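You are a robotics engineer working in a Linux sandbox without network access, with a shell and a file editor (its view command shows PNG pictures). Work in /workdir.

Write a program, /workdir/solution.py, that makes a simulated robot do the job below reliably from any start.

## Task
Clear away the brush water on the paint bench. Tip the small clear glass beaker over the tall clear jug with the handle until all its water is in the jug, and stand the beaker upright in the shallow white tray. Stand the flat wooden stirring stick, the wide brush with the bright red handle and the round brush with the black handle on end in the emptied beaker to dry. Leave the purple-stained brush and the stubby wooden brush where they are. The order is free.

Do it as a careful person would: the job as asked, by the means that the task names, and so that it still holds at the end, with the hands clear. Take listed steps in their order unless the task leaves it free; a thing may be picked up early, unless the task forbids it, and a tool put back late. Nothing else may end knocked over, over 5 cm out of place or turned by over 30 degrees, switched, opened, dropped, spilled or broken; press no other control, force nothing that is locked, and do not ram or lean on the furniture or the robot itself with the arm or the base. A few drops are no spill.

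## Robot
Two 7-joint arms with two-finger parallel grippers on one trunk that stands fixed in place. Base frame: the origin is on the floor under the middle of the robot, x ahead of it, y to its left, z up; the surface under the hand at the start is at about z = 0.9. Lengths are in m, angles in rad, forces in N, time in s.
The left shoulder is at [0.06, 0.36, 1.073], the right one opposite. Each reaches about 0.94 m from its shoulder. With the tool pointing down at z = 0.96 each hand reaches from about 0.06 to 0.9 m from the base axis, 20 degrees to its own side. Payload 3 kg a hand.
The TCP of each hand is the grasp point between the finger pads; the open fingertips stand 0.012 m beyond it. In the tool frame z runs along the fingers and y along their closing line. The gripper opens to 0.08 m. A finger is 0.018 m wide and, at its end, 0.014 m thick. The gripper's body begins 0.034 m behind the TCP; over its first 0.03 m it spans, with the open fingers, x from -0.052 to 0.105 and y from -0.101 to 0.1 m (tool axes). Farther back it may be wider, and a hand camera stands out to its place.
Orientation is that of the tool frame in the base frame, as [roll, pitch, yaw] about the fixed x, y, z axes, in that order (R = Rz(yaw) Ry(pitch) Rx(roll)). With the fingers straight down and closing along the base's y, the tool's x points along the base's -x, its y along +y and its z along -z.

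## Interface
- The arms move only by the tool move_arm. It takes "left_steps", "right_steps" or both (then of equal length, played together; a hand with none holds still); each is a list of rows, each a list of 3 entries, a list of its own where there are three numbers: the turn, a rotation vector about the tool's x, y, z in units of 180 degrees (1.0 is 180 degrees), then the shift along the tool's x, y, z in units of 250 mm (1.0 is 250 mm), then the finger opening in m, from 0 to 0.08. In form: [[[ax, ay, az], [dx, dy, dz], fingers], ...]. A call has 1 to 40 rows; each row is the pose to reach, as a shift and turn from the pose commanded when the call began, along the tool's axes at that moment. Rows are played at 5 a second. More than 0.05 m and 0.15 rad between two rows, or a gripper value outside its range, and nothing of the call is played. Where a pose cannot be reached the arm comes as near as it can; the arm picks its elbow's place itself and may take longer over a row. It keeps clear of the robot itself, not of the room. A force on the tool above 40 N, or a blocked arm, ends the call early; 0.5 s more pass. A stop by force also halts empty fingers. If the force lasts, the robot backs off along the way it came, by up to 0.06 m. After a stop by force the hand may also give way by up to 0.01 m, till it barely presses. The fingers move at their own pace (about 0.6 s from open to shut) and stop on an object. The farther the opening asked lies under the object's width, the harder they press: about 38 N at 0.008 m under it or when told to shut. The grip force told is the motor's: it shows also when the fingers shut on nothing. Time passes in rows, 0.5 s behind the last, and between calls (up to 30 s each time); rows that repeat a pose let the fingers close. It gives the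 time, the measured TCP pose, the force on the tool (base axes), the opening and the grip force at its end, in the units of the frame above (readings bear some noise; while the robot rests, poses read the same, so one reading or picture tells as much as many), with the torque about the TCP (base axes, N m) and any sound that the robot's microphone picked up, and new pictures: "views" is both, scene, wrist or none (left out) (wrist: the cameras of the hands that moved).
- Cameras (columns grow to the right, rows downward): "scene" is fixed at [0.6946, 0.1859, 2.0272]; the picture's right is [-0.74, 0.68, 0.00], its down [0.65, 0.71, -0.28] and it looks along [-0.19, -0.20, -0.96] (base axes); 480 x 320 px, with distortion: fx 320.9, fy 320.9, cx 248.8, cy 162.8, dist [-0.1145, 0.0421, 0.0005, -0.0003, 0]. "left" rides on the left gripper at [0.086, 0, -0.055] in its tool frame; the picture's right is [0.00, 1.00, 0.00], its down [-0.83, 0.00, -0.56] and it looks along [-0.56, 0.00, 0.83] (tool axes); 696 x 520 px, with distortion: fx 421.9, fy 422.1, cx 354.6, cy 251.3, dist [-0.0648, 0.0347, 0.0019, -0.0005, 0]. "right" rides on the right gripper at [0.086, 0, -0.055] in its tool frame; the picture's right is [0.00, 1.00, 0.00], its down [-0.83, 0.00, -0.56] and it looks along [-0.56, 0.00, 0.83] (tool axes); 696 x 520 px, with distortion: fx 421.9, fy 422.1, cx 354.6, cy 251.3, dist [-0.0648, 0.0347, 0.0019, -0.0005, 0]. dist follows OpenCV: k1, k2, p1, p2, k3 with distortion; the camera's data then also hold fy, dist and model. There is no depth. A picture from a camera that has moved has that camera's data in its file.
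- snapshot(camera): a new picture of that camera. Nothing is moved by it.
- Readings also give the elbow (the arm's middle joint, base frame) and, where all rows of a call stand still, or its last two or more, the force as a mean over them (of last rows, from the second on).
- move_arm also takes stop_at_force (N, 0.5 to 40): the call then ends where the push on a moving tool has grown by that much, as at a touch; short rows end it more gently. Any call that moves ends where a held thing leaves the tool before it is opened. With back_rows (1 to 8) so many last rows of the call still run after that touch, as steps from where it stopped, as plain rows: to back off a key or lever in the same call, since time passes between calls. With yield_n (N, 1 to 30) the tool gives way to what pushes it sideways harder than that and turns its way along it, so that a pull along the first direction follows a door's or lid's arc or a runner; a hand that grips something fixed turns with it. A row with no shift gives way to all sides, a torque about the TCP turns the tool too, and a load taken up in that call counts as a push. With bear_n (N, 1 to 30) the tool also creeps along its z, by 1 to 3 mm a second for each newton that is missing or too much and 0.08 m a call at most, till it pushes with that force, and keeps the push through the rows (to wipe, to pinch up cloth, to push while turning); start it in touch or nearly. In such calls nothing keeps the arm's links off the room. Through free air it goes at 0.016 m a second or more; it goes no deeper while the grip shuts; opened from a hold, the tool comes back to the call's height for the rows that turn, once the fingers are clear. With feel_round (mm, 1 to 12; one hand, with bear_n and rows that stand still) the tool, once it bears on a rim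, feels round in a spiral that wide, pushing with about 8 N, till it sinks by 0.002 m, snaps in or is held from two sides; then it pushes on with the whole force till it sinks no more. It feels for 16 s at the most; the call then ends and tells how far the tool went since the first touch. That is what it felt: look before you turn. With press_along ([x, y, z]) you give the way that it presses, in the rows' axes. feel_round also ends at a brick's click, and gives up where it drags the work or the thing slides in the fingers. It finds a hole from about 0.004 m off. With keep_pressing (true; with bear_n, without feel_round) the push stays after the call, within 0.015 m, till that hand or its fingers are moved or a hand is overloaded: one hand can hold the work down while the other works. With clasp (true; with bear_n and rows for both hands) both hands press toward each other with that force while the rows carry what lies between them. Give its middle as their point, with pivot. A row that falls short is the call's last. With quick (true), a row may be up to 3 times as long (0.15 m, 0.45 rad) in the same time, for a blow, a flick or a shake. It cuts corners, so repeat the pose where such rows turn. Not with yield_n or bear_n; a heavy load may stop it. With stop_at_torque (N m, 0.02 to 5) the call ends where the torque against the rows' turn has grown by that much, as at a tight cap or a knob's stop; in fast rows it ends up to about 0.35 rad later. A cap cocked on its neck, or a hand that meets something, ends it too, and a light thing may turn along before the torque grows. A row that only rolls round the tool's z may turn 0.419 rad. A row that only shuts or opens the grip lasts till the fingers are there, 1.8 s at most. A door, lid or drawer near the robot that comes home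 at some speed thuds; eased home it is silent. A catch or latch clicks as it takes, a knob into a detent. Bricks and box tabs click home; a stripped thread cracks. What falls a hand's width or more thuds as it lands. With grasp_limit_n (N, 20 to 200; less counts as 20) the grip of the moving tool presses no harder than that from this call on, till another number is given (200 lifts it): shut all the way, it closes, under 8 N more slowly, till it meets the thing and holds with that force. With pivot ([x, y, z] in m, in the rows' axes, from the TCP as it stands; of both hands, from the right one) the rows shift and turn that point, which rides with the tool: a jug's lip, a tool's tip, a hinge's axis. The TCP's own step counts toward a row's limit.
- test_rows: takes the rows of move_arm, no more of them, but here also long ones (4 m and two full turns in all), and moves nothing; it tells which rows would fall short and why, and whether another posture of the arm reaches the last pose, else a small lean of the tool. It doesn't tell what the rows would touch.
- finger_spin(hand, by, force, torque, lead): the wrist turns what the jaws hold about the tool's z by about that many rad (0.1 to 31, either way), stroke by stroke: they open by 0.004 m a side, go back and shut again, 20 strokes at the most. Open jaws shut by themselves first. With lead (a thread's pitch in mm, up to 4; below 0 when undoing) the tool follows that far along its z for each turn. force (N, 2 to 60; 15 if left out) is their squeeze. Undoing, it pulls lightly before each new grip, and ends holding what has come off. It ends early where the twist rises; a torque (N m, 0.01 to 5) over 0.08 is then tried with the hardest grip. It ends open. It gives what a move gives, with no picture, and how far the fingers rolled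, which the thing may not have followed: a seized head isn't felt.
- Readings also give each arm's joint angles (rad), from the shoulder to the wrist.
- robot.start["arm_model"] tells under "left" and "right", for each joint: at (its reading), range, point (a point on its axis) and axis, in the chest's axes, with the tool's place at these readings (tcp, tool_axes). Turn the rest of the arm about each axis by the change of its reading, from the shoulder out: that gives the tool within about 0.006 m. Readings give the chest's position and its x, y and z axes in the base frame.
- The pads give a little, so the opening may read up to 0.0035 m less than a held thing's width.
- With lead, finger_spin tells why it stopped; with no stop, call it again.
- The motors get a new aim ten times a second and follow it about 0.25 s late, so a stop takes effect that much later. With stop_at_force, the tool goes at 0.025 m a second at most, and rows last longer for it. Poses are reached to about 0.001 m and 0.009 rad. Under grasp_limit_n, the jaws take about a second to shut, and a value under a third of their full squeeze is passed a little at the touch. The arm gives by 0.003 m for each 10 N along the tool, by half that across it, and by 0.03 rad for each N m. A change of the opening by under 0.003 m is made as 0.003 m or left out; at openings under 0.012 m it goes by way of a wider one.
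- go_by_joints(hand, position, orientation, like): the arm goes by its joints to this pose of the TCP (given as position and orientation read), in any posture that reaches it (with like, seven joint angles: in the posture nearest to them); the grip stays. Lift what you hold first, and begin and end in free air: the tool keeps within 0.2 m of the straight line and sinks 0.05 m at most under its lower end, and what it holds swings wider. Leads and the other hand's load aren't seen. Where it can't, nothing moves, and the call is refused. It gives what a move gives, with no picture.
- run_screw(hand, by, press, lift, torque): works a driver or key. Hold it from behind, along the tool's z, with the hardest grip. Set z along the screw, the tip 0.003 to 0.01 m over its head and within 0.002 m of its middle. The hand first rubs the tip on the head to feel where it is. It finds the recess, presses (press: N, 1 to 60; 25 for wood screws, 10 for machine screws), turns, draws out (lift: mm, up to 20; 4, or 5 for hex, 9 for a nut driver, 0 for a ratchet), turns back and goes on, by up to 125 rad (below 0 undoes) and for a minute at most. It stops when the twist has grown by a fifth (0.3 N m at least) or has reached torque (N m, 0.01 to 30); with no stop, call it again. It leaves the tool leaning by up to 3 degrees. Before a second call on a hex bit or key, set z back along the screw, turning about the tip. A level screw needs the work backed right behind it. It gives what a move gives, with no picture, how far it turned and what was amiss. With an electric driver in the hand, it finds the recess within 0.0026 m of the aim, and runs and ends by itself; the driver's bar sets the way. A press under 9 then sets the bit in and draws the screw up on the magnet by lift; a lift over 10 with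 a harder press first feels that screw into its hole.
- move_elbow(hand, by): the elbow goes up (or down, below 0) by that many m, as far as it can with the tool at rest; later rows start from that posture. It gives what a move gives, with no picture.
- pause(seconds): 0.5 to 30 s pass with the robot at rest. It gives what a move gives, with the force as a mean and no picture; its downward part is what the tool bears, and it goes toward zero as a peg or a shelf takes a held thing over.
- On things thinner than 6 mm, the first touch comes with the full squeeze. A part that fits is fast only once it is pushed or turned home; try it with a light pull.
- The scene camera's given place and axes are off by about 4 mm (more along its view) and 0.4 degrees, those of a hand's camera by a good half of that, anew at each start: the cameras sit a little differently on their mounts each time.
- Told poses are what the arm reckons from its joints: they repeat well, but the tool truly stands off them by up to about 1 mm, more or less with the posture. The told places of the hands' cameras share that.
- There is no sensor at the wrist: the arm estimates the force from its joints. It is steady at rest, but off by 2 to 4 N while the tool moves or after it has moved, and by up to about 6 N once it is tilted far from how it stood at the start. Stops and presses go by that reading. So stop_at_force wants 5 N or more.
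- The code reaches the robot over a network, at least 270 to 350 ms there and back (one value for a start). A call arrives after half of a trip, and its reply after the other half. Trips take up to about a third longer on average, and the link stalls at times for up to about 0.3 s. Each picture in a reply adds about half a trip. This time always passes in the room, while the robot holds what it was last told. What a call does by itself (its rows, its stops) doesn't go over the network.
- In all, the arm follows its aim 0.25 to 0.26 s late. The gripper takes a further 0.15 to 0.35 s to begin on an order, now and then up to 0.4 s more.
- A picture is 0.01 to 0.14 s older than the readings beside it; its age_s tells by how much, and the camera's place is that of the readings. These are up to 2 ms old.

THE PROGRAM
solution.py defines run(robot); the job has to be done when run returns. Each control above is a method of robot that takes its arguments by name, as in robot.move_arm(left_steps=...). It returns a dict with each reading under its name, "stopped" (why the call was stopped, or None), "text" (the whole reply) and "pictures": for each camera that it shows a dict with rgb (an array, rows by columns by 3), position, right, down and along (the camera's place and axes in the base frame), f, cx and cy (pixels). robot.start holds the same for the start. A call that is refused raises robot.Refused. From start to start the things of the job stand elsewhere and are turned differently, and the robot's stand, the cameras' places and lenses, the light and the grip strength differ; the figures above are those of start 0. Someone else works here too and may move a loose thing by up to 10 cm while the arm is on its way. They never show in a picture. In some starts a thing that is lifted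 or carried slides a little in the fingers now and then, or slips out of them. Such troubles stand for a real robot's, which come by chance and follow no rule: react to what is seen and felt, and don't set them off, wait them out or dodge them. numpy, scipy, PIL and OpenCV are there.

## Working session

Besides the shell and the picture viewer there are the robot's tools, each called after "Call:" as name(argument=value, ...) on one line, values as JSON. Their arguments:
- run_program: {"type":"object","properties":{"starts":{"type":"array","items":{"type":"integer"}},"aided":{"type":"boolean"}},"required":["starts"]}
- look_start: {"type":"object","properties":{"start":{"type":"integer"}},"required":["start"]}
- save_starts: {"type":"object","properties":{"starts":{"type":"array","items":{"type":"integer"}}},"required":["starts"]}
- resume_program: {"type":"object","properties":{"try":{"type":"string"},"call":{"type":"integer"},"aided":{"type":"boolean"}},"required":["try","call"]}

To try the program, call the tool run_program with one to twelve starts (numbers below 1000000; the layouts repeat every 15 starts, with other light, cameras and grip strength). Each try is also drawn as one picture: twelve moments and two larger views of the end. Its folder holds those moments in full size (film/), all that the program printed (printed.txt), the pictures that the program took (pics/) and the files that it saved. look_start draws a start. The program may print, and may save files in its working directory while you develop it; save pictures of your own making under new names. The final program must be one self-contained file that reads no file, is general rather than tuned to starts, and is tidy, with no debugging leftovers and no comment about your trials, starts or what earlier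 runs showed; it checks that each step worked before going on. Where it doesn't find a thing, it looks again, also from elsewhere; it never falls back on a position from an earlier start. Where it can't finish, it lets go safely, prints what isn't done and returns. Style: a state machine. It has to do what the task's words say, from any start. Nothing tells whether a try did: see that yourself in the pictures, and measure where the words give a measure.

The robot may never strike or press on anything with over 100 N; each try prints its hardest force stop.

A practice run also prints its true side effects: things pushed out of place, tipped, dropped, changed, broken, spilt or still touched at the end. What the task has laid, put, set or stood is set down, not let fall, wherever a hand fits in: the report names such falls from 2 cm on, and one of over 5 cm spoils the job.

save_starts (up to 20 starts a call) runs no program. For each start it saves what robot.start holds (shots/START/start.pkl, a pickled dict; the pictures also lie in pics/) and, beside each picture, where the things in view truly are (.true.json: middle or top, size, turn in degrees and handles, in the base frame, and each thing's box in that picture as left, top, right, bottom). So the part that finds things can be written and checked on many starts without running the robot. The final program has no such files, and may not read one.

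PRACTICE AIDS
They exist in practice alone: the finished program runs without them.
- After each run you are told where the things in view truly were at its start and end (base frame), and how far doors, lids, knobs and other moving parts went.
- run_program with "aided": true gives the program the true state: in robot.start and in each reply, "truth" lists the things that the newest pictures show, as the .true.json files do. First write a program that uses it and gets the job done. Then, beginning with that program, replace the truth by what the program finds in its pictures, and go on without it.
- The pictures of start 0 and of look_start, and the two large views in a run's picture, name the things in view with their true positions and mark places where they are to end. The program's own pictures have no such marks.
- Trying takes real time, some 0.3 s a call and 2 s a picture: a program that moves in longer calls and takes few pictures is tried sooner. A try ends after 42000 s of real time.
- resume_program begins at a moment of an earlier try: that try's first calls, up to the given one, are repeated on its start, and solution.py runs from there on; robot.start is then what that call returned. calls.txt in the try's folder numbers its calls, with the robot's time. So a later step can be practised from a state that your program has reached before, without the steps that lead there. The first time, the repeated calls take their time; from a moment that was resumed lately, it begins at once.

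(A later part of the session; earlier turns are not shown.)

```bash
cd /workdir/dev; cat p2_find.py
```

```text
# ---------------------------------------------------------------- finding things

Found = namedtuple("Found", "pose score")
GLASSY = np.array([0.5, 1.0, 0.0])      # what glass or white paint adds to the wood's colour
SPIRAL = np.linspace(0.25, 1, 24)[:, None] * heading(np.arange(24) * 2.4)    # points spread over a level disc


def climb(score, start, steps, rounds=4):
    """Pattern search for the best parameters; score takes rows of them."""
    moves = np.array(list(itertools.product((0, -1, 1), repeat=len(start))))
    best, steps = np.array(start, float), np.array(steps, float)
    for _ in range(rounds):
        for _ in range(8):
            scores = score(best + moves * steps)
            choice = np.argmax(scores)
            best = best + moves[choice] * steps
            if choice == 0:
                break
        steps = steps / 2
    return best, scores[choice]


def level_poses(values, z):
    """Poses of things standing at height z, from rows of x, y and, if given, heading."""
    angle = values[..., 2] if values.shape[-1] > 2 else 0 * values[..., 0]
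    return upright(np.stack([values[..., 0], values[..., 1], 0 * angle + z], -1), angle)


def views_of(views, place, count):
    """The nearest few views that show this place or, failing any, some of its surroundings."""
    for reach, least in ((0.04, 0.45), (0.09, 0.1)):
        showing = [view for view in views if view.sample(place + reach * SPIRAL)[:, SEEN].mean() > least]
        if showing:
            break
    return sorted(showing, key=lambda view: np.linalg.norm(view.eye - place))[:count]


def area_round(place, reach):
    return tuple((max(low, place[i] - reach), min(high, place[i] + reach))
                 for i, (low, high) in enumerate(AREA))


def edge_steps(view, points, steps):
    """Colour just inside less colour just outside, and whether both are seen."""
    inside, outside = view.sample(points - steps), view.sample(points + steps)
    return (inside - outside)[..., :SEEN], (inside[..., SEEN] * outside[..., SEEN] > 0.99)


def mean_seen(values, seen):
    """Mean over all views' probes; what is barely seen counts for less."""
    return (sum((v * s).sum(-1) for v, s in zip(values, seen))
            / np.maximum(sum(s.sum(-1) for s in seen), 0.4 * min(len(seen), 2) * seen[0].shape[-1]))


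def vessel_outline(view, shape, vessel, disc, glass):
    """Probes on the outline of a vessel at this pose: their places in its frame, their steps and their signs.

    Against white the glass hardly shows, but the tan disc in the beaker's bottom does. disc is
    the angle to either side up to which its edge is probed: water bends the look of the far part.
    """
    axes = vessel[:3, :3]
    toward = (view.eye - vessel[:3, 3]) @ axes
    flare = (shape.rim - shape.foot) / shape.height
    facing = azimuth(toward)
    half = np.arccos(np.clip((shape.foot + flare * toward[2]) / np.hypot(*toward[:2]), -1, 1))
    round_disc = np.arange(-disc, disc, 0.05)
    rings = [(np.arange(40) * np.pi / 20, shape.rim, shape.height, 1),
             (facing + np.linspace(-1.3, 1.3, 16), shape.foot, 0.002, 1),
             (facing + round_disc, DISC_RADIUS, DISC_HEIGHT - 0.0015 * np.cos(round_disc)[:, None], -1)]
    parts = [(heading(a) * radius + UP * z, heading(a + np.pi / 2), heading(a), sign + 0 * a)
             for a, radius, z, sign in rings]
    zs = np.linspace(0.1, 0.9, 10)[:, None] * shape.height
    for out in heading(facing + np.array([half, -half])):
        parts.append((out * (shape.foot + flare * zs) + UP * zs, UP + out * flare + 0 * zs,
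                      out + 0 * zs, np.full(len(zs), float(half > 0))))
    places, tangents, outward, signs = map(np.concatenate, zip(*parts))
    steps = view.across(apply(vessel, places), tangents @ axes.T, outward @ axes.T, 2.5)
    return places, steps, signs if glass else np.minimum(signs, 0)


def vessel_judge(views, shape, vessel, disc, glass=True, blur=1.0):
    """A function that tells how well poses near this one fit the vessel's outline."""
    outlines = [vessel_outline(view, shape, vessel, disc, glass) for view in views]

    def score(poses):
        values, seen = [], []
        for view, (places, steps, signs) in zip(views, outlines):
            step, both = edge_steps(view, apply(poses, places), steps * blur)
            values.append(np.tanh(np.where(signs < 0, -step[..., PALE], step @ GLASSY) / shape.tint))
            seen.append(both & (signs != 0))
        return mean_seen(values, seen)

    return score


def fit_vessel(views, shape, foot, in_tray):
    """The upright vessel nearest to this place; on the bench its bottom must look light and plain."""
    views = views_of(views, foot + UP * shape.height / 2, 5)
    if not views:
        return Found(upright(foot), 0.0)
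    score = vessel_judge(views, shape, upright(foot), np.pi * in_tray, not in_tray)
    best, value = climb(lambda values: score(level_poses(values, foot[2])), foot[:2], (0.003, 0.003))
    vessel = level_poses(best, foot[2])
    bottom = np.concatenate([view.sample(apply(vessel, 0.025 * SPIRAL)) for view in views])
    unlike = (bottom[:, SEEN] > 0.99) & ((bottom[:, LIGHT] < -0.12) | (abs(bottom[:, RED]) > 0.3))
    return Found(vessel, value if in_tray else value * (1 - unlike.mean()))


def find_vessel(views, shape, area=AREA, in_tray=False, not_near=None):
    """The best upright vessel of this shape: its circles vote for places, its outline decides."""
    grid, floor = Grid(area, 0.003), TABLE + TRAY_FLOOR * in_tray
    circles = [(shape.rim, shape.height, 1),
               (DISC_RADIUS, DISC_HEIGHT, -1) if in_tray else (shape.foot, 0.0, 1)]
    kx, ky = grid.offsets(shape.rim + 0.008)
    radii = np.hypot(kx, ky) + 1e-9
    votes, cover = np.zeros(grid.shape), np.zeros(grid.shape)
    for view, (radius, z, sign) in itertools.product(views, circles):
        plane = view.sample(grid.points(floor + z))
        seen = cv2.erode((plane[..., SEEN] > 0.99).astype(np.float32), np.ones((3, 3)))
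        slopes = np.array(np.gradient(plane[..., PALE]))
        slopes *= sign * seen / (np.hypot(*slopes) + 0.04)
        ring = np.exp(-((radii - radius) / 0.003) ** 2)
        ring /= ring.sum()
        for slope, k in zip(slopes, (kx, ky)):
            votes -= cv2.filter2D(slope, -1, ring * k / radii, borderType=cv2.BORDER_CONSTANT)
        cover += cv2.filter2D(seen, -1, ring, borderType=cv2.BORDER_CONSTANT)
    votes /= cover + 1.5
    feet = grid.points(floor)
    votes[shoulder_distances(feet).min(0) > 0.97] = -1
    if not_near is not None:
        votes[level_distance(feet, not_near) < 0.08] = -1
    fits = [fit_vessel(views, shape, feet[top], in_tray) for top in grid.peaks(votes, 5, 0.012)]
    return max(fits, key=lambda fit: fit.score)


def jug_handle(views, foot):
    """Heading of the jug's handle: where a pale upright bar stands off its wall."""
    angles = np.radians(np.arange(0, 360, 3))
    bars = foot + heading(angles)[:, None] * HANDLE_REACH + UP * np.linspace(0.055, 0.11, 7)[:, None]
    values, seen = [], []
    for view in views_of(views, foot + UP * 0.08, 8):
        steps = unit(np.cross(UP, bars - view.eye)) * 0.011
        middle, left, right = (view.sample(bars + steps * side) for side in (0, 1, -1))
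        ridge = np.minimum(*((middle - flank)[..., :SEEN] @ GLASSY for flank in (left, right)))
        values.append(np.tanh(ridge / 0.1))
        seen.append(middle[..., SEEN] * left[..., SEEN] * right[..., SEEN] > 0.99)
    return angles[np.argmax(mean_seen(values, seen))] if values else 0.0


def mosaic(views, grid, z, channel):
    """Median over the views of a function of the colour, on a level plane; NaN where unseen."""
    planes = [view.sample(grid.points(z)) for view in views]
    stack = np.sort([np.where(p[..., SEEN] > 0.99, channel(p), np.nan) for p in planes], 0)
    count = (~np.isnan(stack)).sum(0)[None]
    middle = [np.take_along_axis(stack, np.maximum(i, 0), 0)[0] for i in ((count - 1) // 2, count // 2)]
    return (middle[0] + middle[1]) / 2


def best_turns(grid, image, kernel, reach, angles):
    """For every cell the best match of a turned template, and the angle of it."""
    kx, ky = grid.offsets(reach)
    matches = np.array([
        cv2.filter2D(image, -1, kernel(kx * np.cos(a) + ky * np.sin(a), ky * np.cos(a) - kx * np.sin(a)),
                     borderType=cv2.BORDER_CONSTANT) for a in angles])
    return matches.max(0), angles[matches.argmax(0)]


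def share(mask):
    return mask / mask.sum()


def whiteness(colour):
    return np.clip(colour[..., PALE] / 0.4, 0, 1) * np.clip(colour[..., LIGHT] / 0.3 + 0.4, 0, 1)


def fit_tray(views, start):
    views = views_of(views, np.array([*start[:2], TABLE]), 4)
    if not views:
        return Found(level_poses(start, TABLE), 0.0)
    sides = []
    for axis, sign in itertools.product((0, 1), (1, -1)):
        out, along = np.eye(3)[axis] * sign, np.eye(3)[1 - axis]
        marks = np.linspace(-0.42, 0.42, 14)[:, None] * TRAY[1 - axis]
        sides.append((out * TRAY[axis] / 2 + along * marks + UP * TRAY[2], out + 0 * marks))
    rim, outward = map(np.concatenate, zip(*sides))
    floor = box_corners((-0.07, -0.04, TRAY_FLOOR), (0.07, 0.04, TRAY_FLOOR))[::2]
    floor = np.concatenate([floor, floor * (0, 1, 1), floor * (1, 0, 1)])

    def score(values):
        poses = level_poses(values, TABLE)
        values, seen, white, shown = [], [], [], []
        for view in views:
            outer, lip, wall = (view.sample(apply(poses, rim + outward * d)) for d in (0.003, -0.002, -0.009))
            values.append(np.tanh((lip - outer)[..., :SEEN] @ GLASSY / 0.3)
                          + np.tanh((lip - wall)[..., LIGHT] / 0.15) / 2)
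            seen.append(outer[..., SEEN] * wall[..., SEEN] > 0.99)
            inside = view.sample(apply(poses, floor))
            white.append(whiteness(inside))
            shown.append(inside[..., SEEN] > 0.99)
        return mean_seen(values, seen) * mean_seen(white, shown)

    best, value = climb(score, start, (0.004, 0.004, 0.04))
    return Found(level_poses(best, TABLE), value)


def find_tray(views, area=AREA):
    """The white rectangle of the tray's size that has a raised lip all round."""
    def template(u, v):
        beyond = np.maximum(abs(u) - TRAY[0] / 2, abs(v) - TRAY[1] / 2)
        return share(beyond < 0) - share((beyond > 0) & (beyond < 0.015))

    grid = Grid(area, 0.004)
    image = np.nan_to_num(mosaic(views, grid, TABLE + TRAY[2], whiteness), nan=0.3)
    match, angle = best_turns(grid, image, template, 0.145, np.radians(np.arange(0, 180, 6)))
    places = grid.points(TABLE)
    fits = [fit_tray(views, np.array([*places[top][:2], angle[top]])) for top in grid.peaks(match, 4, 0.03)]
    return max(fits, key=lambda fit: fit.score)


def redness(colour):
    return np.clip((colour[..., RED] - 0.15) / 0.7, 0, 1)


def blackness(colour):
    return np.clip((-colour[..., LIGHT] - 0.15) / 0.6, 0, 1) * np.clip(colour[..., PALE] / 0.3, 0.3, 1)


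def birchness(colour):
    """Greater on the stick's light wood than on the bench or on anything white."""
    off_colour = np.maximum(abs(colour[..., PALE]) - 0.1, 0)
    return np.clip(5 * (colour[..., LIGHT] - 1.5 * colour[..., RED] - 3 * off_colour - 0.05), 0, 1.3)


def wooden_edge(inside, outside):
    """An edge with wood inside it: the raised stick may be lit or shaded, and seen against anything."""
    step = inside - outside
    off_colour = np.maximum(abs(inside[..., PALE] - 0.08) - 0.2, 0) + np.maximum(abs(inside[..., RED] + 0.06) - 0.08, 0)
    return np.clip(1 - 10 * off_colour, 0, 1) * np.maximum(4 * np.hypot(step[..., LIGHT], step[..., PALE]) - 0.3, 0)


# A rod's frame has its origin at the end that goes down, x along it and z up as it lies.
# handle is the length of its evenly coloured part and radii are the half widths at both ends of that.
Rod = namedtuple("Rod", "name length handle radii thickness head likeness grips")
RODS = {
    "stick": Rod("stirring stick", 0.16, 0.16, (0.008, 0.008), 0.005, 0.008, birchness, (0.146, 0.134)),
    "wide": Rod("wide red brush", 0.196, 0.12, (0.0035, 0.007), 0.014, 0.012, redness, (0.141, 0.13)),
    "round": Rod("round black brush", 0.214, 0.14, (0.0035, 0.007), 0.014, 0.007, blackness, (0.168, 0.15)),
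}


def rod_poses(values):
    """Rod poses from rows of the lower end's x, y, z, the heading and the rise."""
    tilt = turn(np.array([0.0, -1.0, 0.0]) * values[..., 4:5])
    return pose(turn(UP * values[..., 3:4]) @ tilt, values[..., :3])


def rod_score(views, rod, poses, pixels=2.5):
    """How well poses (n, 4, 4) fit a rod: both long edges, both ends of the handle and the ferrule."""
    def edge(inside, outside):
        if flat and poses[0, 2, 0] > 0.4:
            return np.tanh(1.5 * wooden_edge(inside, outside))
        return np.tanh(1.5 * (rod.likeness(inside) - rod.likeness(outside)))

    flat = rod.handle == rod.length
    marks = np.linspace(0.004, rod.handle - 0.004, 20)
    radius = np.interp(marks, (0, rod.handle), rod.radii)
    origin, along = poses[:, None, :3, 3], poses[:, None, :3, 0]
    spine = origin + along * marks[:, None]
    values, seen = [], []
    for view in views:
        rays = spine - view.eye
        side = unit(np.cross(along, rays))
        step = np.linalg.norm(rays, axis=-1, keepdims=True) * pixels / view.focal[0]
        half = radius[:, None]
        if flat:
            edgewise = abs((side * poses[:, None, :3, 2]).sum(-1, keepdims=True))
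            half = half * np.sqrt(np.maximum(1 - edgewise ** 2, 0)) + rod.thickness / 2 * edgewise
        inner, outer = np.maximum(half - step, 0), half + step
        colours = [view.sample(spine + side * offset) for offset in (inner, outer, -inner, -outer)]
        left, right = edge(*colours[:2]), edge(*colours[2:])
        value = [0.6 * np.minimum(left, right) + 0.2 * (left + right)]
        shown = [colours[1][..., SEEN] * colours[3][..., SEEN] > 0.99]
        for mark, sign in ((0.0, -1), (rod.handle, 1)):
            reach = 1.5 * step[:, :1] * sign
            inside, outside = (view.sample(origin + along * (mark + d)) for d in (-reach, reach))
            value.append(edge(inside, outside).repeat(2, -1))
            shown.append((outside[..., SEEN] > 0.99).repeat(2, -1))
        if not flat:
            metal = view.sample(origin + along * (rod.handle + np.array([[0.008], [0.016], [0.024]])))
            value.append(np.clip(metal[..., PALE] / 0.3, 0, 1) * 2 - 1)
            shown.append(metal[..., SEEN] > 0.99)
        values.append(np.concatenate(value, -1))
        seen.append(np.concatenate(shown, -1))
    return mean_seen(values, seen)


def fit_rod(views, rod, start, level=True):
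    """The rod nearest to this pose: at the same height and rise or, if not level, at any."""
    middle = apply(start, np.array([[rod.handle / 2, 0, 0]]))[0]
    views = views_of(views, middle, 5)
    if not views:
        return Found(start, 0.0)
    known = np.array([*middle, azimuth(start[:3, 0]), np.arcsin(start[2, 0])])
    free = [0, 1, 3] if level else [0, 1, 2, 3, 4]

    def poses(values):
        full = np.tile(known, (len(values), 1))
        full[:, free] = values
        centred = rod_poses(full)
        return shifted(centred, -centred[:, :3, 0] * rod.handle / 2)

    steps = np.array([0.002, 0.002, 0.002, 0.03, 0.03])[free]
    rough, _ = climb(lambda v: rod_score(views, rod, poses(v), pixels=6), known[free], steps * 2, 2)
    best, value = climb(lambda v: rod_score(views, rod, poses(v)), rough, steps / 2, 3)
    return Found(poses(best[None])[0], value)


def rod_guesses(views, rod, area):
    """Rough poses of things on the bench that have the rod's colour and shape, either way round."""
    def template(u, v):
        along = abs(u) < rod.handle / 2
        beside = along & (abs(v) > rod.radii[1] + 0.001) & (abs(v) < rod.radii[1] + 0.007)
        beyond = ~along & (abs(u) < rod.handle / 2 + 0.008) & (abs(v) < 0.005)
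        return share(along & (abs(v) < 0.8 * np.mean(rod.radii))) - 0.85 * share(beside) - 0.15 * share(beyond)

    grid, z = Grid(area, 0.002), TABLE + rod.thickness / 2
    image = mosaic(views, grid, z, rod.likeness)
    blurred = ndimage.median_filter(np.nan_to_num(image)[::5, ::5], 7)
    level = cv2.resize(blurred, image.shape[::-1])
    image = np.nan_to_num(np.clip(image - level, -0.3, 1))
    match, angle = best_turns(grid, image, template, rod.handle / 2 + 0.012, np.radians(np.arange(0, 180, 4)))
    places = grid.points(z)
    match[shoulder_distances(places).min(0) > 0.9] = -1
    flips = (0,) if rod.handle == rod.length else (0, np.pi)
    return [rod_poses(np.array([*(places[top] - heading(a) * rod.handle / 2), a, 0]))
            for top in grid.peaks(match, 4, 0.015) for a in angle[top] + flips]


def find_rod(views, rod, area=AREA):
    """The best rod of this kind that lies flat on the bench."""
    return max((fit_rod(views, rod, guess) for guess in rod_guesses(views, rod, area)), key=lambda fit: fit.score)


def find_standing_rod(views, rod, foot, expected=None):
    """The best rod of this kind that stands in the beaker at this place; rather near the expected pose."""
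    views = views_of(views, foot + UP * BEAKER.height, 4)
    if not views:
        return Found(upright(foot), 0.0)
    heights = np.array([BEAKER_FLOOR + 0.002, BEAKER.height])
    resting = np.array([BEAKER.foot - rod.radii[0] / 2, BEAKER.rim - 0.6 * rod.thickness]) - BEAKER_WALL - 0.001

    def poses(values):
        """From rows of the x and y at which the rod meets the floor and passes the rim."""
        tips, passes = np.insert(values.reshape(-1, 2, 2), 2, heights, -1).swapaxes(0, 1)
        along = unit(passes - tips)
        return rod_poses(np.column_stack([foot + tips, azimuth(along), np.arcsin(along[:, 2])]))

    def score(values, pixels=2.5):
        """A rod that has come to rest touches the wall with its tip, and the rim."""
        places = values.reshape(-1, 2, 2)
        slack = resting - np.linalg.norm(places, axis=-1)
        unlikely = np.maximum(slack, 0) @ (4, 10) + 30 * np.maximum(-slack - 0.003, 0).sum(1)
        if expected is not None:
            tip, along = expected[:3, 3] - foot, expected[:3, 0]
            unlikely += 4 * level_distance(places, (tip + np.outer(heights - tip[2], along / along[2]))[:, :2]).sum(1)
        return rod_score(views, rod, poses(values), pixels) - unlikely

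    tip, across, lean, over = combinations(resting[0] - (0, 0.013), np.radians(np.arange(-100, 101, 20)),
                                           np.radians(np.arange(0, 360, 6)), resting[1] - (0, 0.009))
    guesses = np.hstack([-heading(lean + across)[:, :2] * tip[:, None], heading(lean)[:, :2] * over[:, None]])
    fits = [climb(score, guess, (0.003,) * 4, 3) for guess in guesses[np.argsort(-score(guesses, 5))[:4]]]
    best = poses(max(fits, key=lambda fit: fit[1])[0][None])
    return Found(best[0], rod_score(views, rod, best)[0])


def fit_held(views, name, tool, grip, emptied):
    """The pose of a held thing, which may have slid and turned between the pads."""
    held = np.linalg.inv(grip)
    lengthwise = held[:3, 2 if name == "beaker" else 0]
    crosswise = np.cross((0.0, 1.0, 0.0), lengthwise)

    def poses(values):
        slide = values[:, :1] * lengthwise + values[:, 1:2] * crosswise
        return tool @ pose(turn(np.array([0.0, 1.0, 0.0]) * values[:, 2:]), slide * (1, 0, 1)) @ held

    def judge(about, blur):
        if name == "beaker":
            score = vessel_judge(views, BEAKER, poses(about[None])[0], np.pi if emptied else 1.4, blur=blur)
        else:
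            def score(rods):
                return rod_score(views, RODS[name], rods, 2.5 * blur)
        return lambda values: score(poses(values)) - np.linalg.norm(values * (2, 8, 0.15), axis=1)

    guesses = np.column_stack(combinations(np.arange(-8, 9) * 0.004, (0.0,), np.arange(-24, 25) * 0.03))
    rough = guesses[np.argmax(judge(np.zeros(3), 2.4)(guesses))]
    best, value = climb(judge(rough, 1.0), rough, (0.002, 0.002, 0.02), 3)
    return Found(poses(best[None])[0], value)
```

```bash
cd /workdir/dev; cat p3_bench.py p4_arm.py
```

```text
# ---------------------------------------------------------------- the bench

def balls(points, radii):
    """Rows of x, y, z and radius."""
    return np.concatenate([points, np.broadcast_to(radii, points.shape[:-1])[..., None]], -1)


def carried(poses, solid):
    return balls(apply(poses, solid[:, :3]), solid[:, 3])


def line(a, b, spacing=0.008):
    return np.linspace(a, b, int(np.linalg.norm(np.subtract(b, a)) / spacing) + 2)


def vessel_solid(shape):
    shares, angles = combinations(np.linspace(0, 1, int(shape.height / 0.02) + 2),
                                  np.arange(0, 2 * np.pi, 0.01 / shape.rim))
    radii = shape.foot + (shape.rim - shape.foot) * shares - 0.001
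    zs = 0.002 + shares * (shape.height - 0.004)
    return balls(heading(angles) * radii[:, None] + UP * zs[:, None], 0.002)


def jug_solid():
    corners = [(JUG.rim, 0, 0.125), (HANDLE_REACH, 0, 0.12), (HANDLE_REACH, 0, 0.04), (JUG.foot, 0, 0.035)]
    handle = np.concatenate([line(a, b) for a, b in zip(corners, corners[1:])])
    return np.concatenate([vessel_solid(JUG), balls(handle, 0.01)])


def tray_solid():
    corners = np.array([(1, 1, 0), (1, -1, 0), (-1, -1, 0), (-1, 1, 0)]) * (np.array(TRAY) / 2 - 0.003)
    outline = np.concatenate([line(a, b) for a, b in zip(corners, np.roll(corners, 1, 0))])
    return balls(np.concatenate([outline + UP * z for z in (0.008, TRAY[2] - 0.003)]), 0.003)


def rod_solid(rod):
    marks = line(rod.radii[0], rod.length - rod.head, 0.006)
    return balls(marks[:, None] * (1.0, 0, 0), np.interp(marks, (0, rod.handle, rod.length), (*rod.radii, rod.head)))


SOLIDS = {"beaker": vessel_solid(BEAKER), "jug": jug_solid(), "tray": tray_solid(),
          **{name: rod_solid(rod) for name, rod in RODS.items()}}


class Bench:
    """Where the things of the job were last seen, and how high everything else may reach.

    Space counts as empty where bare wood has been seen through it.
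    """

    LEVELS = np.arange(0.004, 0.17, 0.008)

    def __init__(self):
        self.places = {}
        self.grid = Grid(AREA, 0.005)
        self.seen_through = np.zeros(self.LEVELS.shape + self.grid.shape, int)
        self.footprints = np.zeros(self.grid.shape, bool)
        self.heights = np.zeros(self.grid.shape)
        self.bare = np.zeros(self.grid.shape, bool)

    def carve(self, views):
        for view in views:
            light, pale, red, seen = np.moveaxis(view.image, -1, 0)
            wood = (abs(pale) < 0.17) & (abs(red) < 0.1) & (light > -0.6) & (light < 0.4) & (seen > 0)
            wood = cv2.morphologyEx(wood.astype(np.float32), cv2.MORPH_OPEN, np.ones((5, 5)))[..., None]
            for counts, level in zip(self.seen_through, self.LEVELS):
                counts += view.sample(self.grid.points(TABLE + level), wood)[..., 0] > 0.5
        for name in self.places:
            self.footprints |= self.footprint(name)
        empty = (self.seen_through >= 2) | self.footprints
        front = np.argmax(empty[0].mean(1) > 0.6)
        self.bare = ~ndimage.binary_opening(~empty[0], np.ones((2, 2)))
        self.heights = np.cumprod(~empty, 0).sum(0) * (self.LEVELS[1] - self.LEVELS[0]) * ~self.bare
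        self.heights[:front + 2], self.bare[:front + 2] = 0, False

    def footprint(self, name):
        rows, columns = self.grid.index(carried(self.places[name], SOLIDS[name]))
        cells = np.zeros(self.grid.shape, np.uint8)
        cv2.fillConvexPoly(cells, cv2.convexHull(np.column_stack([columns, rows]).astype(np.int32)), 1)
        return cv2.dilate(cells, np.ones((5, 5))) > 0

    def elbow_room(self, without):
        """For every cell, the distance to the nearest thing or edge of the bench."""
        free = self.bare.copy()
        for name in self.places.keys() - {without}:
            free &= ~self.footprint(name)
        return ndimage.distance_transform_edt(free) * self.grid.cell

    def obstacles(self, *without):
        solids = [carried(place, SOLIDS[name]) for name, place in self.places.items() if name not in without]
        return np.concatenate(solids + [np.zeros((1, 4))])

    def depth_in_clutter(self, solid):
        """How far each ball dips into the things that have no model; their upper parts are less sure."""
        heights, level = self.heights[self.grid.index(solid)], solid[..., 2] - solid[..., 3] - TABLE
        return (heights > 0) * (np.maximum(np.minimum(heights, 0.06) - level, 0) + np.maximum(heights - level, 0) / 8)

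    def in_tray(self, points, margin=0.0):
        if "tray" not in self.places:
            return np.zeros(points.shape[:-1], bool)
        local = (points - self.places["tray"][:3, 3]) @ self.places["tray"][:3, :3]
        return (abs(local[..., :2]) < np.array(TRAY[:2]) / 2 - margin).all(-1)

    def beaker_in_tray(self):
        return "beaker" in self.places and bool(self.in_tray(self.places["beaker"][:3, 3], BEAKER.foot))

    def standing(self):
        """The rods that stand in the beaker."""
        return [name for name in RODS if name in self.places and self.places[name][2, 0] > 0.6]


# ---------------------------------------------------------------- the robot

EYE = pose(axes_from((-0.5627, 0.0, 0.8266), (0.0, 1.0, 0.0)), (0.086, 0.0, -0.055))    # the camera in the tool frame
HAND_BALLS = np.array([(0, y, -0.066, 0.048) for y in (-0.075, -0.025, 0.025, 0.075)] + [
    (0, -0.03, -0.01, 0.035), (0, 0.03, -0.01, 0.035), (0.088, 0, -0.062, 0.04), (0, 0, -0.13, 0.08)])


class Arm:
    """An arm's kinematics. Everything takes arrays of postures or of tool poses."""

    REST = np.array([0.1, 0.1, 0.0, 1.6, 0.0, 1.2, -0.8])
    STIFFNESS = np.array([0.3, 0.2, 0.5, 0.15, 0.2, 0.15, 0.03])
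    NEAR_LIMIT = 0.4

    def __init__(self, start, hand):
        model = start["arm_model"][hand]
        chest = pose(np.transpose(start["chest axes"]), start["chest position"])
        self.zero = np.array(model["at"])
        self.points = apply(chest, np.array(model["point"]))
        self.axes = unit(np.array(model["axis"]) @ chest[:3, :3].T)
        self.crosses = np.cross(np.eye(3), self.axes[:, None])
        self.tool = chest @ pose(Rotation.from_matrix(np.transpose(model["tool_axes"])).as_matrix(), model["tcp"])
        self.low, self.high = np.transpose(model["range"]) + [[0.08], [-0.08]]
        self.low[3], self.high[5] = 0.65, 2.6    # neither stretched out nor folded onto the forearm

    def chain(self, postures):
        """The tool's pose, and each joint's place and axis."""
        angles = (postures - self.zero)[..., None, None]
        turns = np.eye(3) + np.sin(angles) * self.crosses + (1 - np.cos(angles)) * (self.crosses @ self.crosses)
        axes, origin = np.broadcast_to(np.eye(3), postures.shape[:-1] + (3, 3)), 0.0
        places, directions = [], []
        for i in range(7):
            places.append(axes @ self.points[i] + origin)
            directions.append(axes @ self.axes[i])
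            axes = axes @ turns[..., i, :, :]
            origin = places[-1] - axes @ self.points[i]
        return pose(axes, origin) @ self.tool, np.stack(places, -2), np.stack(directions, -2)

    def tools(self, postures):
        return self.chain(postures)[0]

    def links(self, postures):
        """Balls round the upper arm, the forearm and the wrist."""
        tools, places, _ = self.chain(postures)
        shoulder, elbow, wrist = (places[..., i, :] for i in (1, 3, 4))
        head = tools[..., :3, 3] - 0.21 * tools[..., :3, 2]
        centres = [shoulder + (elbow - shoulder) * s for s in (0.0, 0.35, 0.7)]
        centres += [elbow + (wrist - elbow) * s for s in (0.0, 0.25, 0.5, 0.75, 1.0)] + [head]
        return balls(np.stack(centres, -2), (0.1, 0.08, 0.08, 0.095, 0.075, 0.08, 0.09, 0.09, 0.065))

    def solid(self, postures):
        return np.concatenate([self.links(postures), carried(self.tools(postures), HAND_BALLS)], -2)

    def _overshoot(self, postures):
        return postures - np.clip(postures, self.low + self.NEAR_LIMIT, self.high - self.NEAR_LIMIT)

    def strain(self, postures):
        return (self.STIFFNESS * (postures - self.REST) ** 2 + 15 * self._overshoot(postures) ** 2).sum(-1)

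    def nudge(self, postures, targets, relax=0.0):
        """One step toward the targets; with relax, the spare freedom goes to easing the strain."""
        tools, places, axes = self.chain(postures)
        twist = turn_vector(targets[..., :3, :3] @ np.swapaxes(tools[..., :3, :3], -1, -2))
        error = np.concatenate([(targets - tools)[..., :3, 3], 0.3 * twist], -1)[..., None]
        columns = np.concatenate([np.cross(axes, tools[..., None, :3, 3] - places), 0.3 * axes], -1)
        jacobian = np.swapaxes(columns, -1, -2)
        slope = self.STIFFNESS * (postures - self.REST) + 15 * self._overshoot(postures)
        drift = -relax * np.clip(slope, -1.5, 1.5)[..., None]
        step = drift + columns @ np.linalg.solve(jacobian @ columns + 2e-4 * np.eye(6), error - jacobian @ drift)
        return postures + step[..., 0] / np.maximum(abs(step).max(-2) / 0.6, 1)

    def reaches(self, postures, targets):
        distance, angle = gap(self.tools(postures), targets)
        return (distance < 0.002) & (angle < 0.01) & ((postures >= self.low) & (postures <= self.high)).all(-1)

    def solve(self, targets):
        """For each tool pose (n, 4, 4), the least strained posture that was found for it."""
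        postures = np.tile(self.REST, (len(targets), 3, 1))
        postures[:, :, 4] = (0.0, -1.5, 1.5)
        targets = targets[:, None]
        for i in range(30):
            postures = self.nudge(postures, targets, 0.2 if i < 26 else 0.0)
            if i < 12:
                postures[..., 6] = self.REST[6] + wrap(postures[..., 6] - self.REST[6])
            postures = np.clip(postures, self.low - (i < 12) * np.eye(7)[6], self.high + (i < 12) * np.eye(7)[6])
        cost = self.strain(postures) + 1e3 * ~self.reaches(postures, targets)
        return postures[np.arange(len(postures)), cost.argmin(1)]

    def follow(self, postures, paths):
        """The postures that rows along the paths (n, m, 4, 4) lead through, and whether they get to the end."""
        trail = np.zeros(paths.shape[:2] + (7,)) + np.reshape(postures, (-1, 1, 7))
        going = np.arange(len(paths))
        for i in range(paths.shape[1]):
            postures, targets = trail[going, max(i - 1, 0)], paths[going, i]
            for _ in range(3):
                postures = self.nudge(postures, targets)
            trail[going, i] = postures
            going = going[self.reaches(postures, targets)]
            if not len(going):
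                break
        return trail, np.isin(np.arange(len(paths)), going)


class Rig:
    """The robot's controls, in terms of tool poses and postures."""

    def __init__(self, robot):
        self.robot, self.reading = robot, robot.start
        self.arms = {hand: Arm(robot.start, hand) for hand in HANDS}
        self.openings = dict.fromkeys(HANDS, WIDE_OPEN)
        self.wood = {}

    def tool(self, hand):
        axes = Rotation.from_euler("xyz", self.reading[f"{hand}_orientation"]).as_matrix()
        return pose(axes, self.reading[f"{hand}_position"])

    def posture(self, hand):
        return np.array(self.reading[f"{hand}_joint angles"])

    def width(self, hand):
        return self.reading[f"{hand}_gripper_width"]

    def _command(self, control, **arguments):
        try:
            self.reading = getattr(self.robot, control)(**arguments)
        except self.robot.Refused as refusal:
            raise Trouble(f"{control} was refused: {refusal}") from None
        return self.reading["stopped"]

    def _play(self, hand, poses, **options):
        relative = np.linalg.inv(self.tool(hand)) @ poses
        turns, shifts = turn_vector(relative[:, :3, :3]) / np.pi, relative[:, :3, 3] / 0.25
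        rows = [[t.tolist(), s.tolist(), self.openings[hand]] for t, s in zip(turns, shifts)]
        return self._command("move_arm", **{f"{hand}_steps": rows}, **options)

    def _expect(self, hand, target, stopped):
        distance, angle = gap(self.tool(hand), target)
        if stopped or distance > 0.008 or angle > 0.06:
            raise Trouble(f"the {hand} hand did not get there: {stopped or 'it fell short'}")

    def glide(self, hand, poses, step=0.025, swing=0.1):
        """Moves the tool through these poses."""
        rows = resample([self.tool(hand), *poses], step, swing)
        for part in np.array_split(rows, np.ceil(len(rows) / min(39, 2.8 // swing))):
            self._expect(hand, part[-1], self._play(hand, np.concatenate([part, part[-1:]])))

    def feel(self, hand, poses, step, force=6):
        """Moves the tool through these poses until it meets something; tells whether it did."""
        rows = resample([self.tool(hand), *poses], step, 0.04)
        for part in np.array_split(rows, np.ceil(len(rows) / 40)):
            stopped = self._play(hand, part, stop_at_force=force)
            if stopped and "force" in stopped:
                return True
            self._expect(hand, part[-1], stopped)
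        return False

    def swing(self, hand, postures):
        """Moves the arm by its joints through these postures."""
        for goal in postures:
            start = self.posture(hand)
            for like in np.linspace(start, goal, int(abs(goal - start).max() / 1.3) + 2)[1:]:
                tool = self.arms[hand].tools(like)
                angles = Rotation.from_matrix(tool[:3, :3]).as_euler("xyz")
                self._expect(hand, tool, self._command("go_by_joints", hand=hand, position=tool[:3, 3].tolist(),
                                                       orientation=angles.tolist(), like=like.tolist()))

    def fingers(self, hand, opening):
        """Opens or shuts the fingers and tells how far apart they end."""
        if opening != self.openings[hand]:
            self.openings[hand] = opening
            self._play(hand, np.array([self.tool(hand)] * 4))
        return self.width(hand)

    def look(self, hand):
        """A new picture of this hand's camera."""
        other = OTHER[hand]
        solids = [apply(self.tool(side), box_corners(np.subtract(low, 0.003), np.add(high, 0.003)))
                  for side, boxes in ((hand, finger_boxes), (other, hand_boxes))
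                  for low, high in boxes(self.width(side))]
        solids += [box_corners(ball[:3] - 0.7 * ball[3], ball[:3] + 0.7 * ball[3])
                   for ball in self.arms[other].links(self.posture(other))]
        view = View(self.robot.snapshot(camera=hand)["pictures"][hand], solids, self.wood.get(hand))
        self.wood.setdefault(hand, view.wood)
        return view
```

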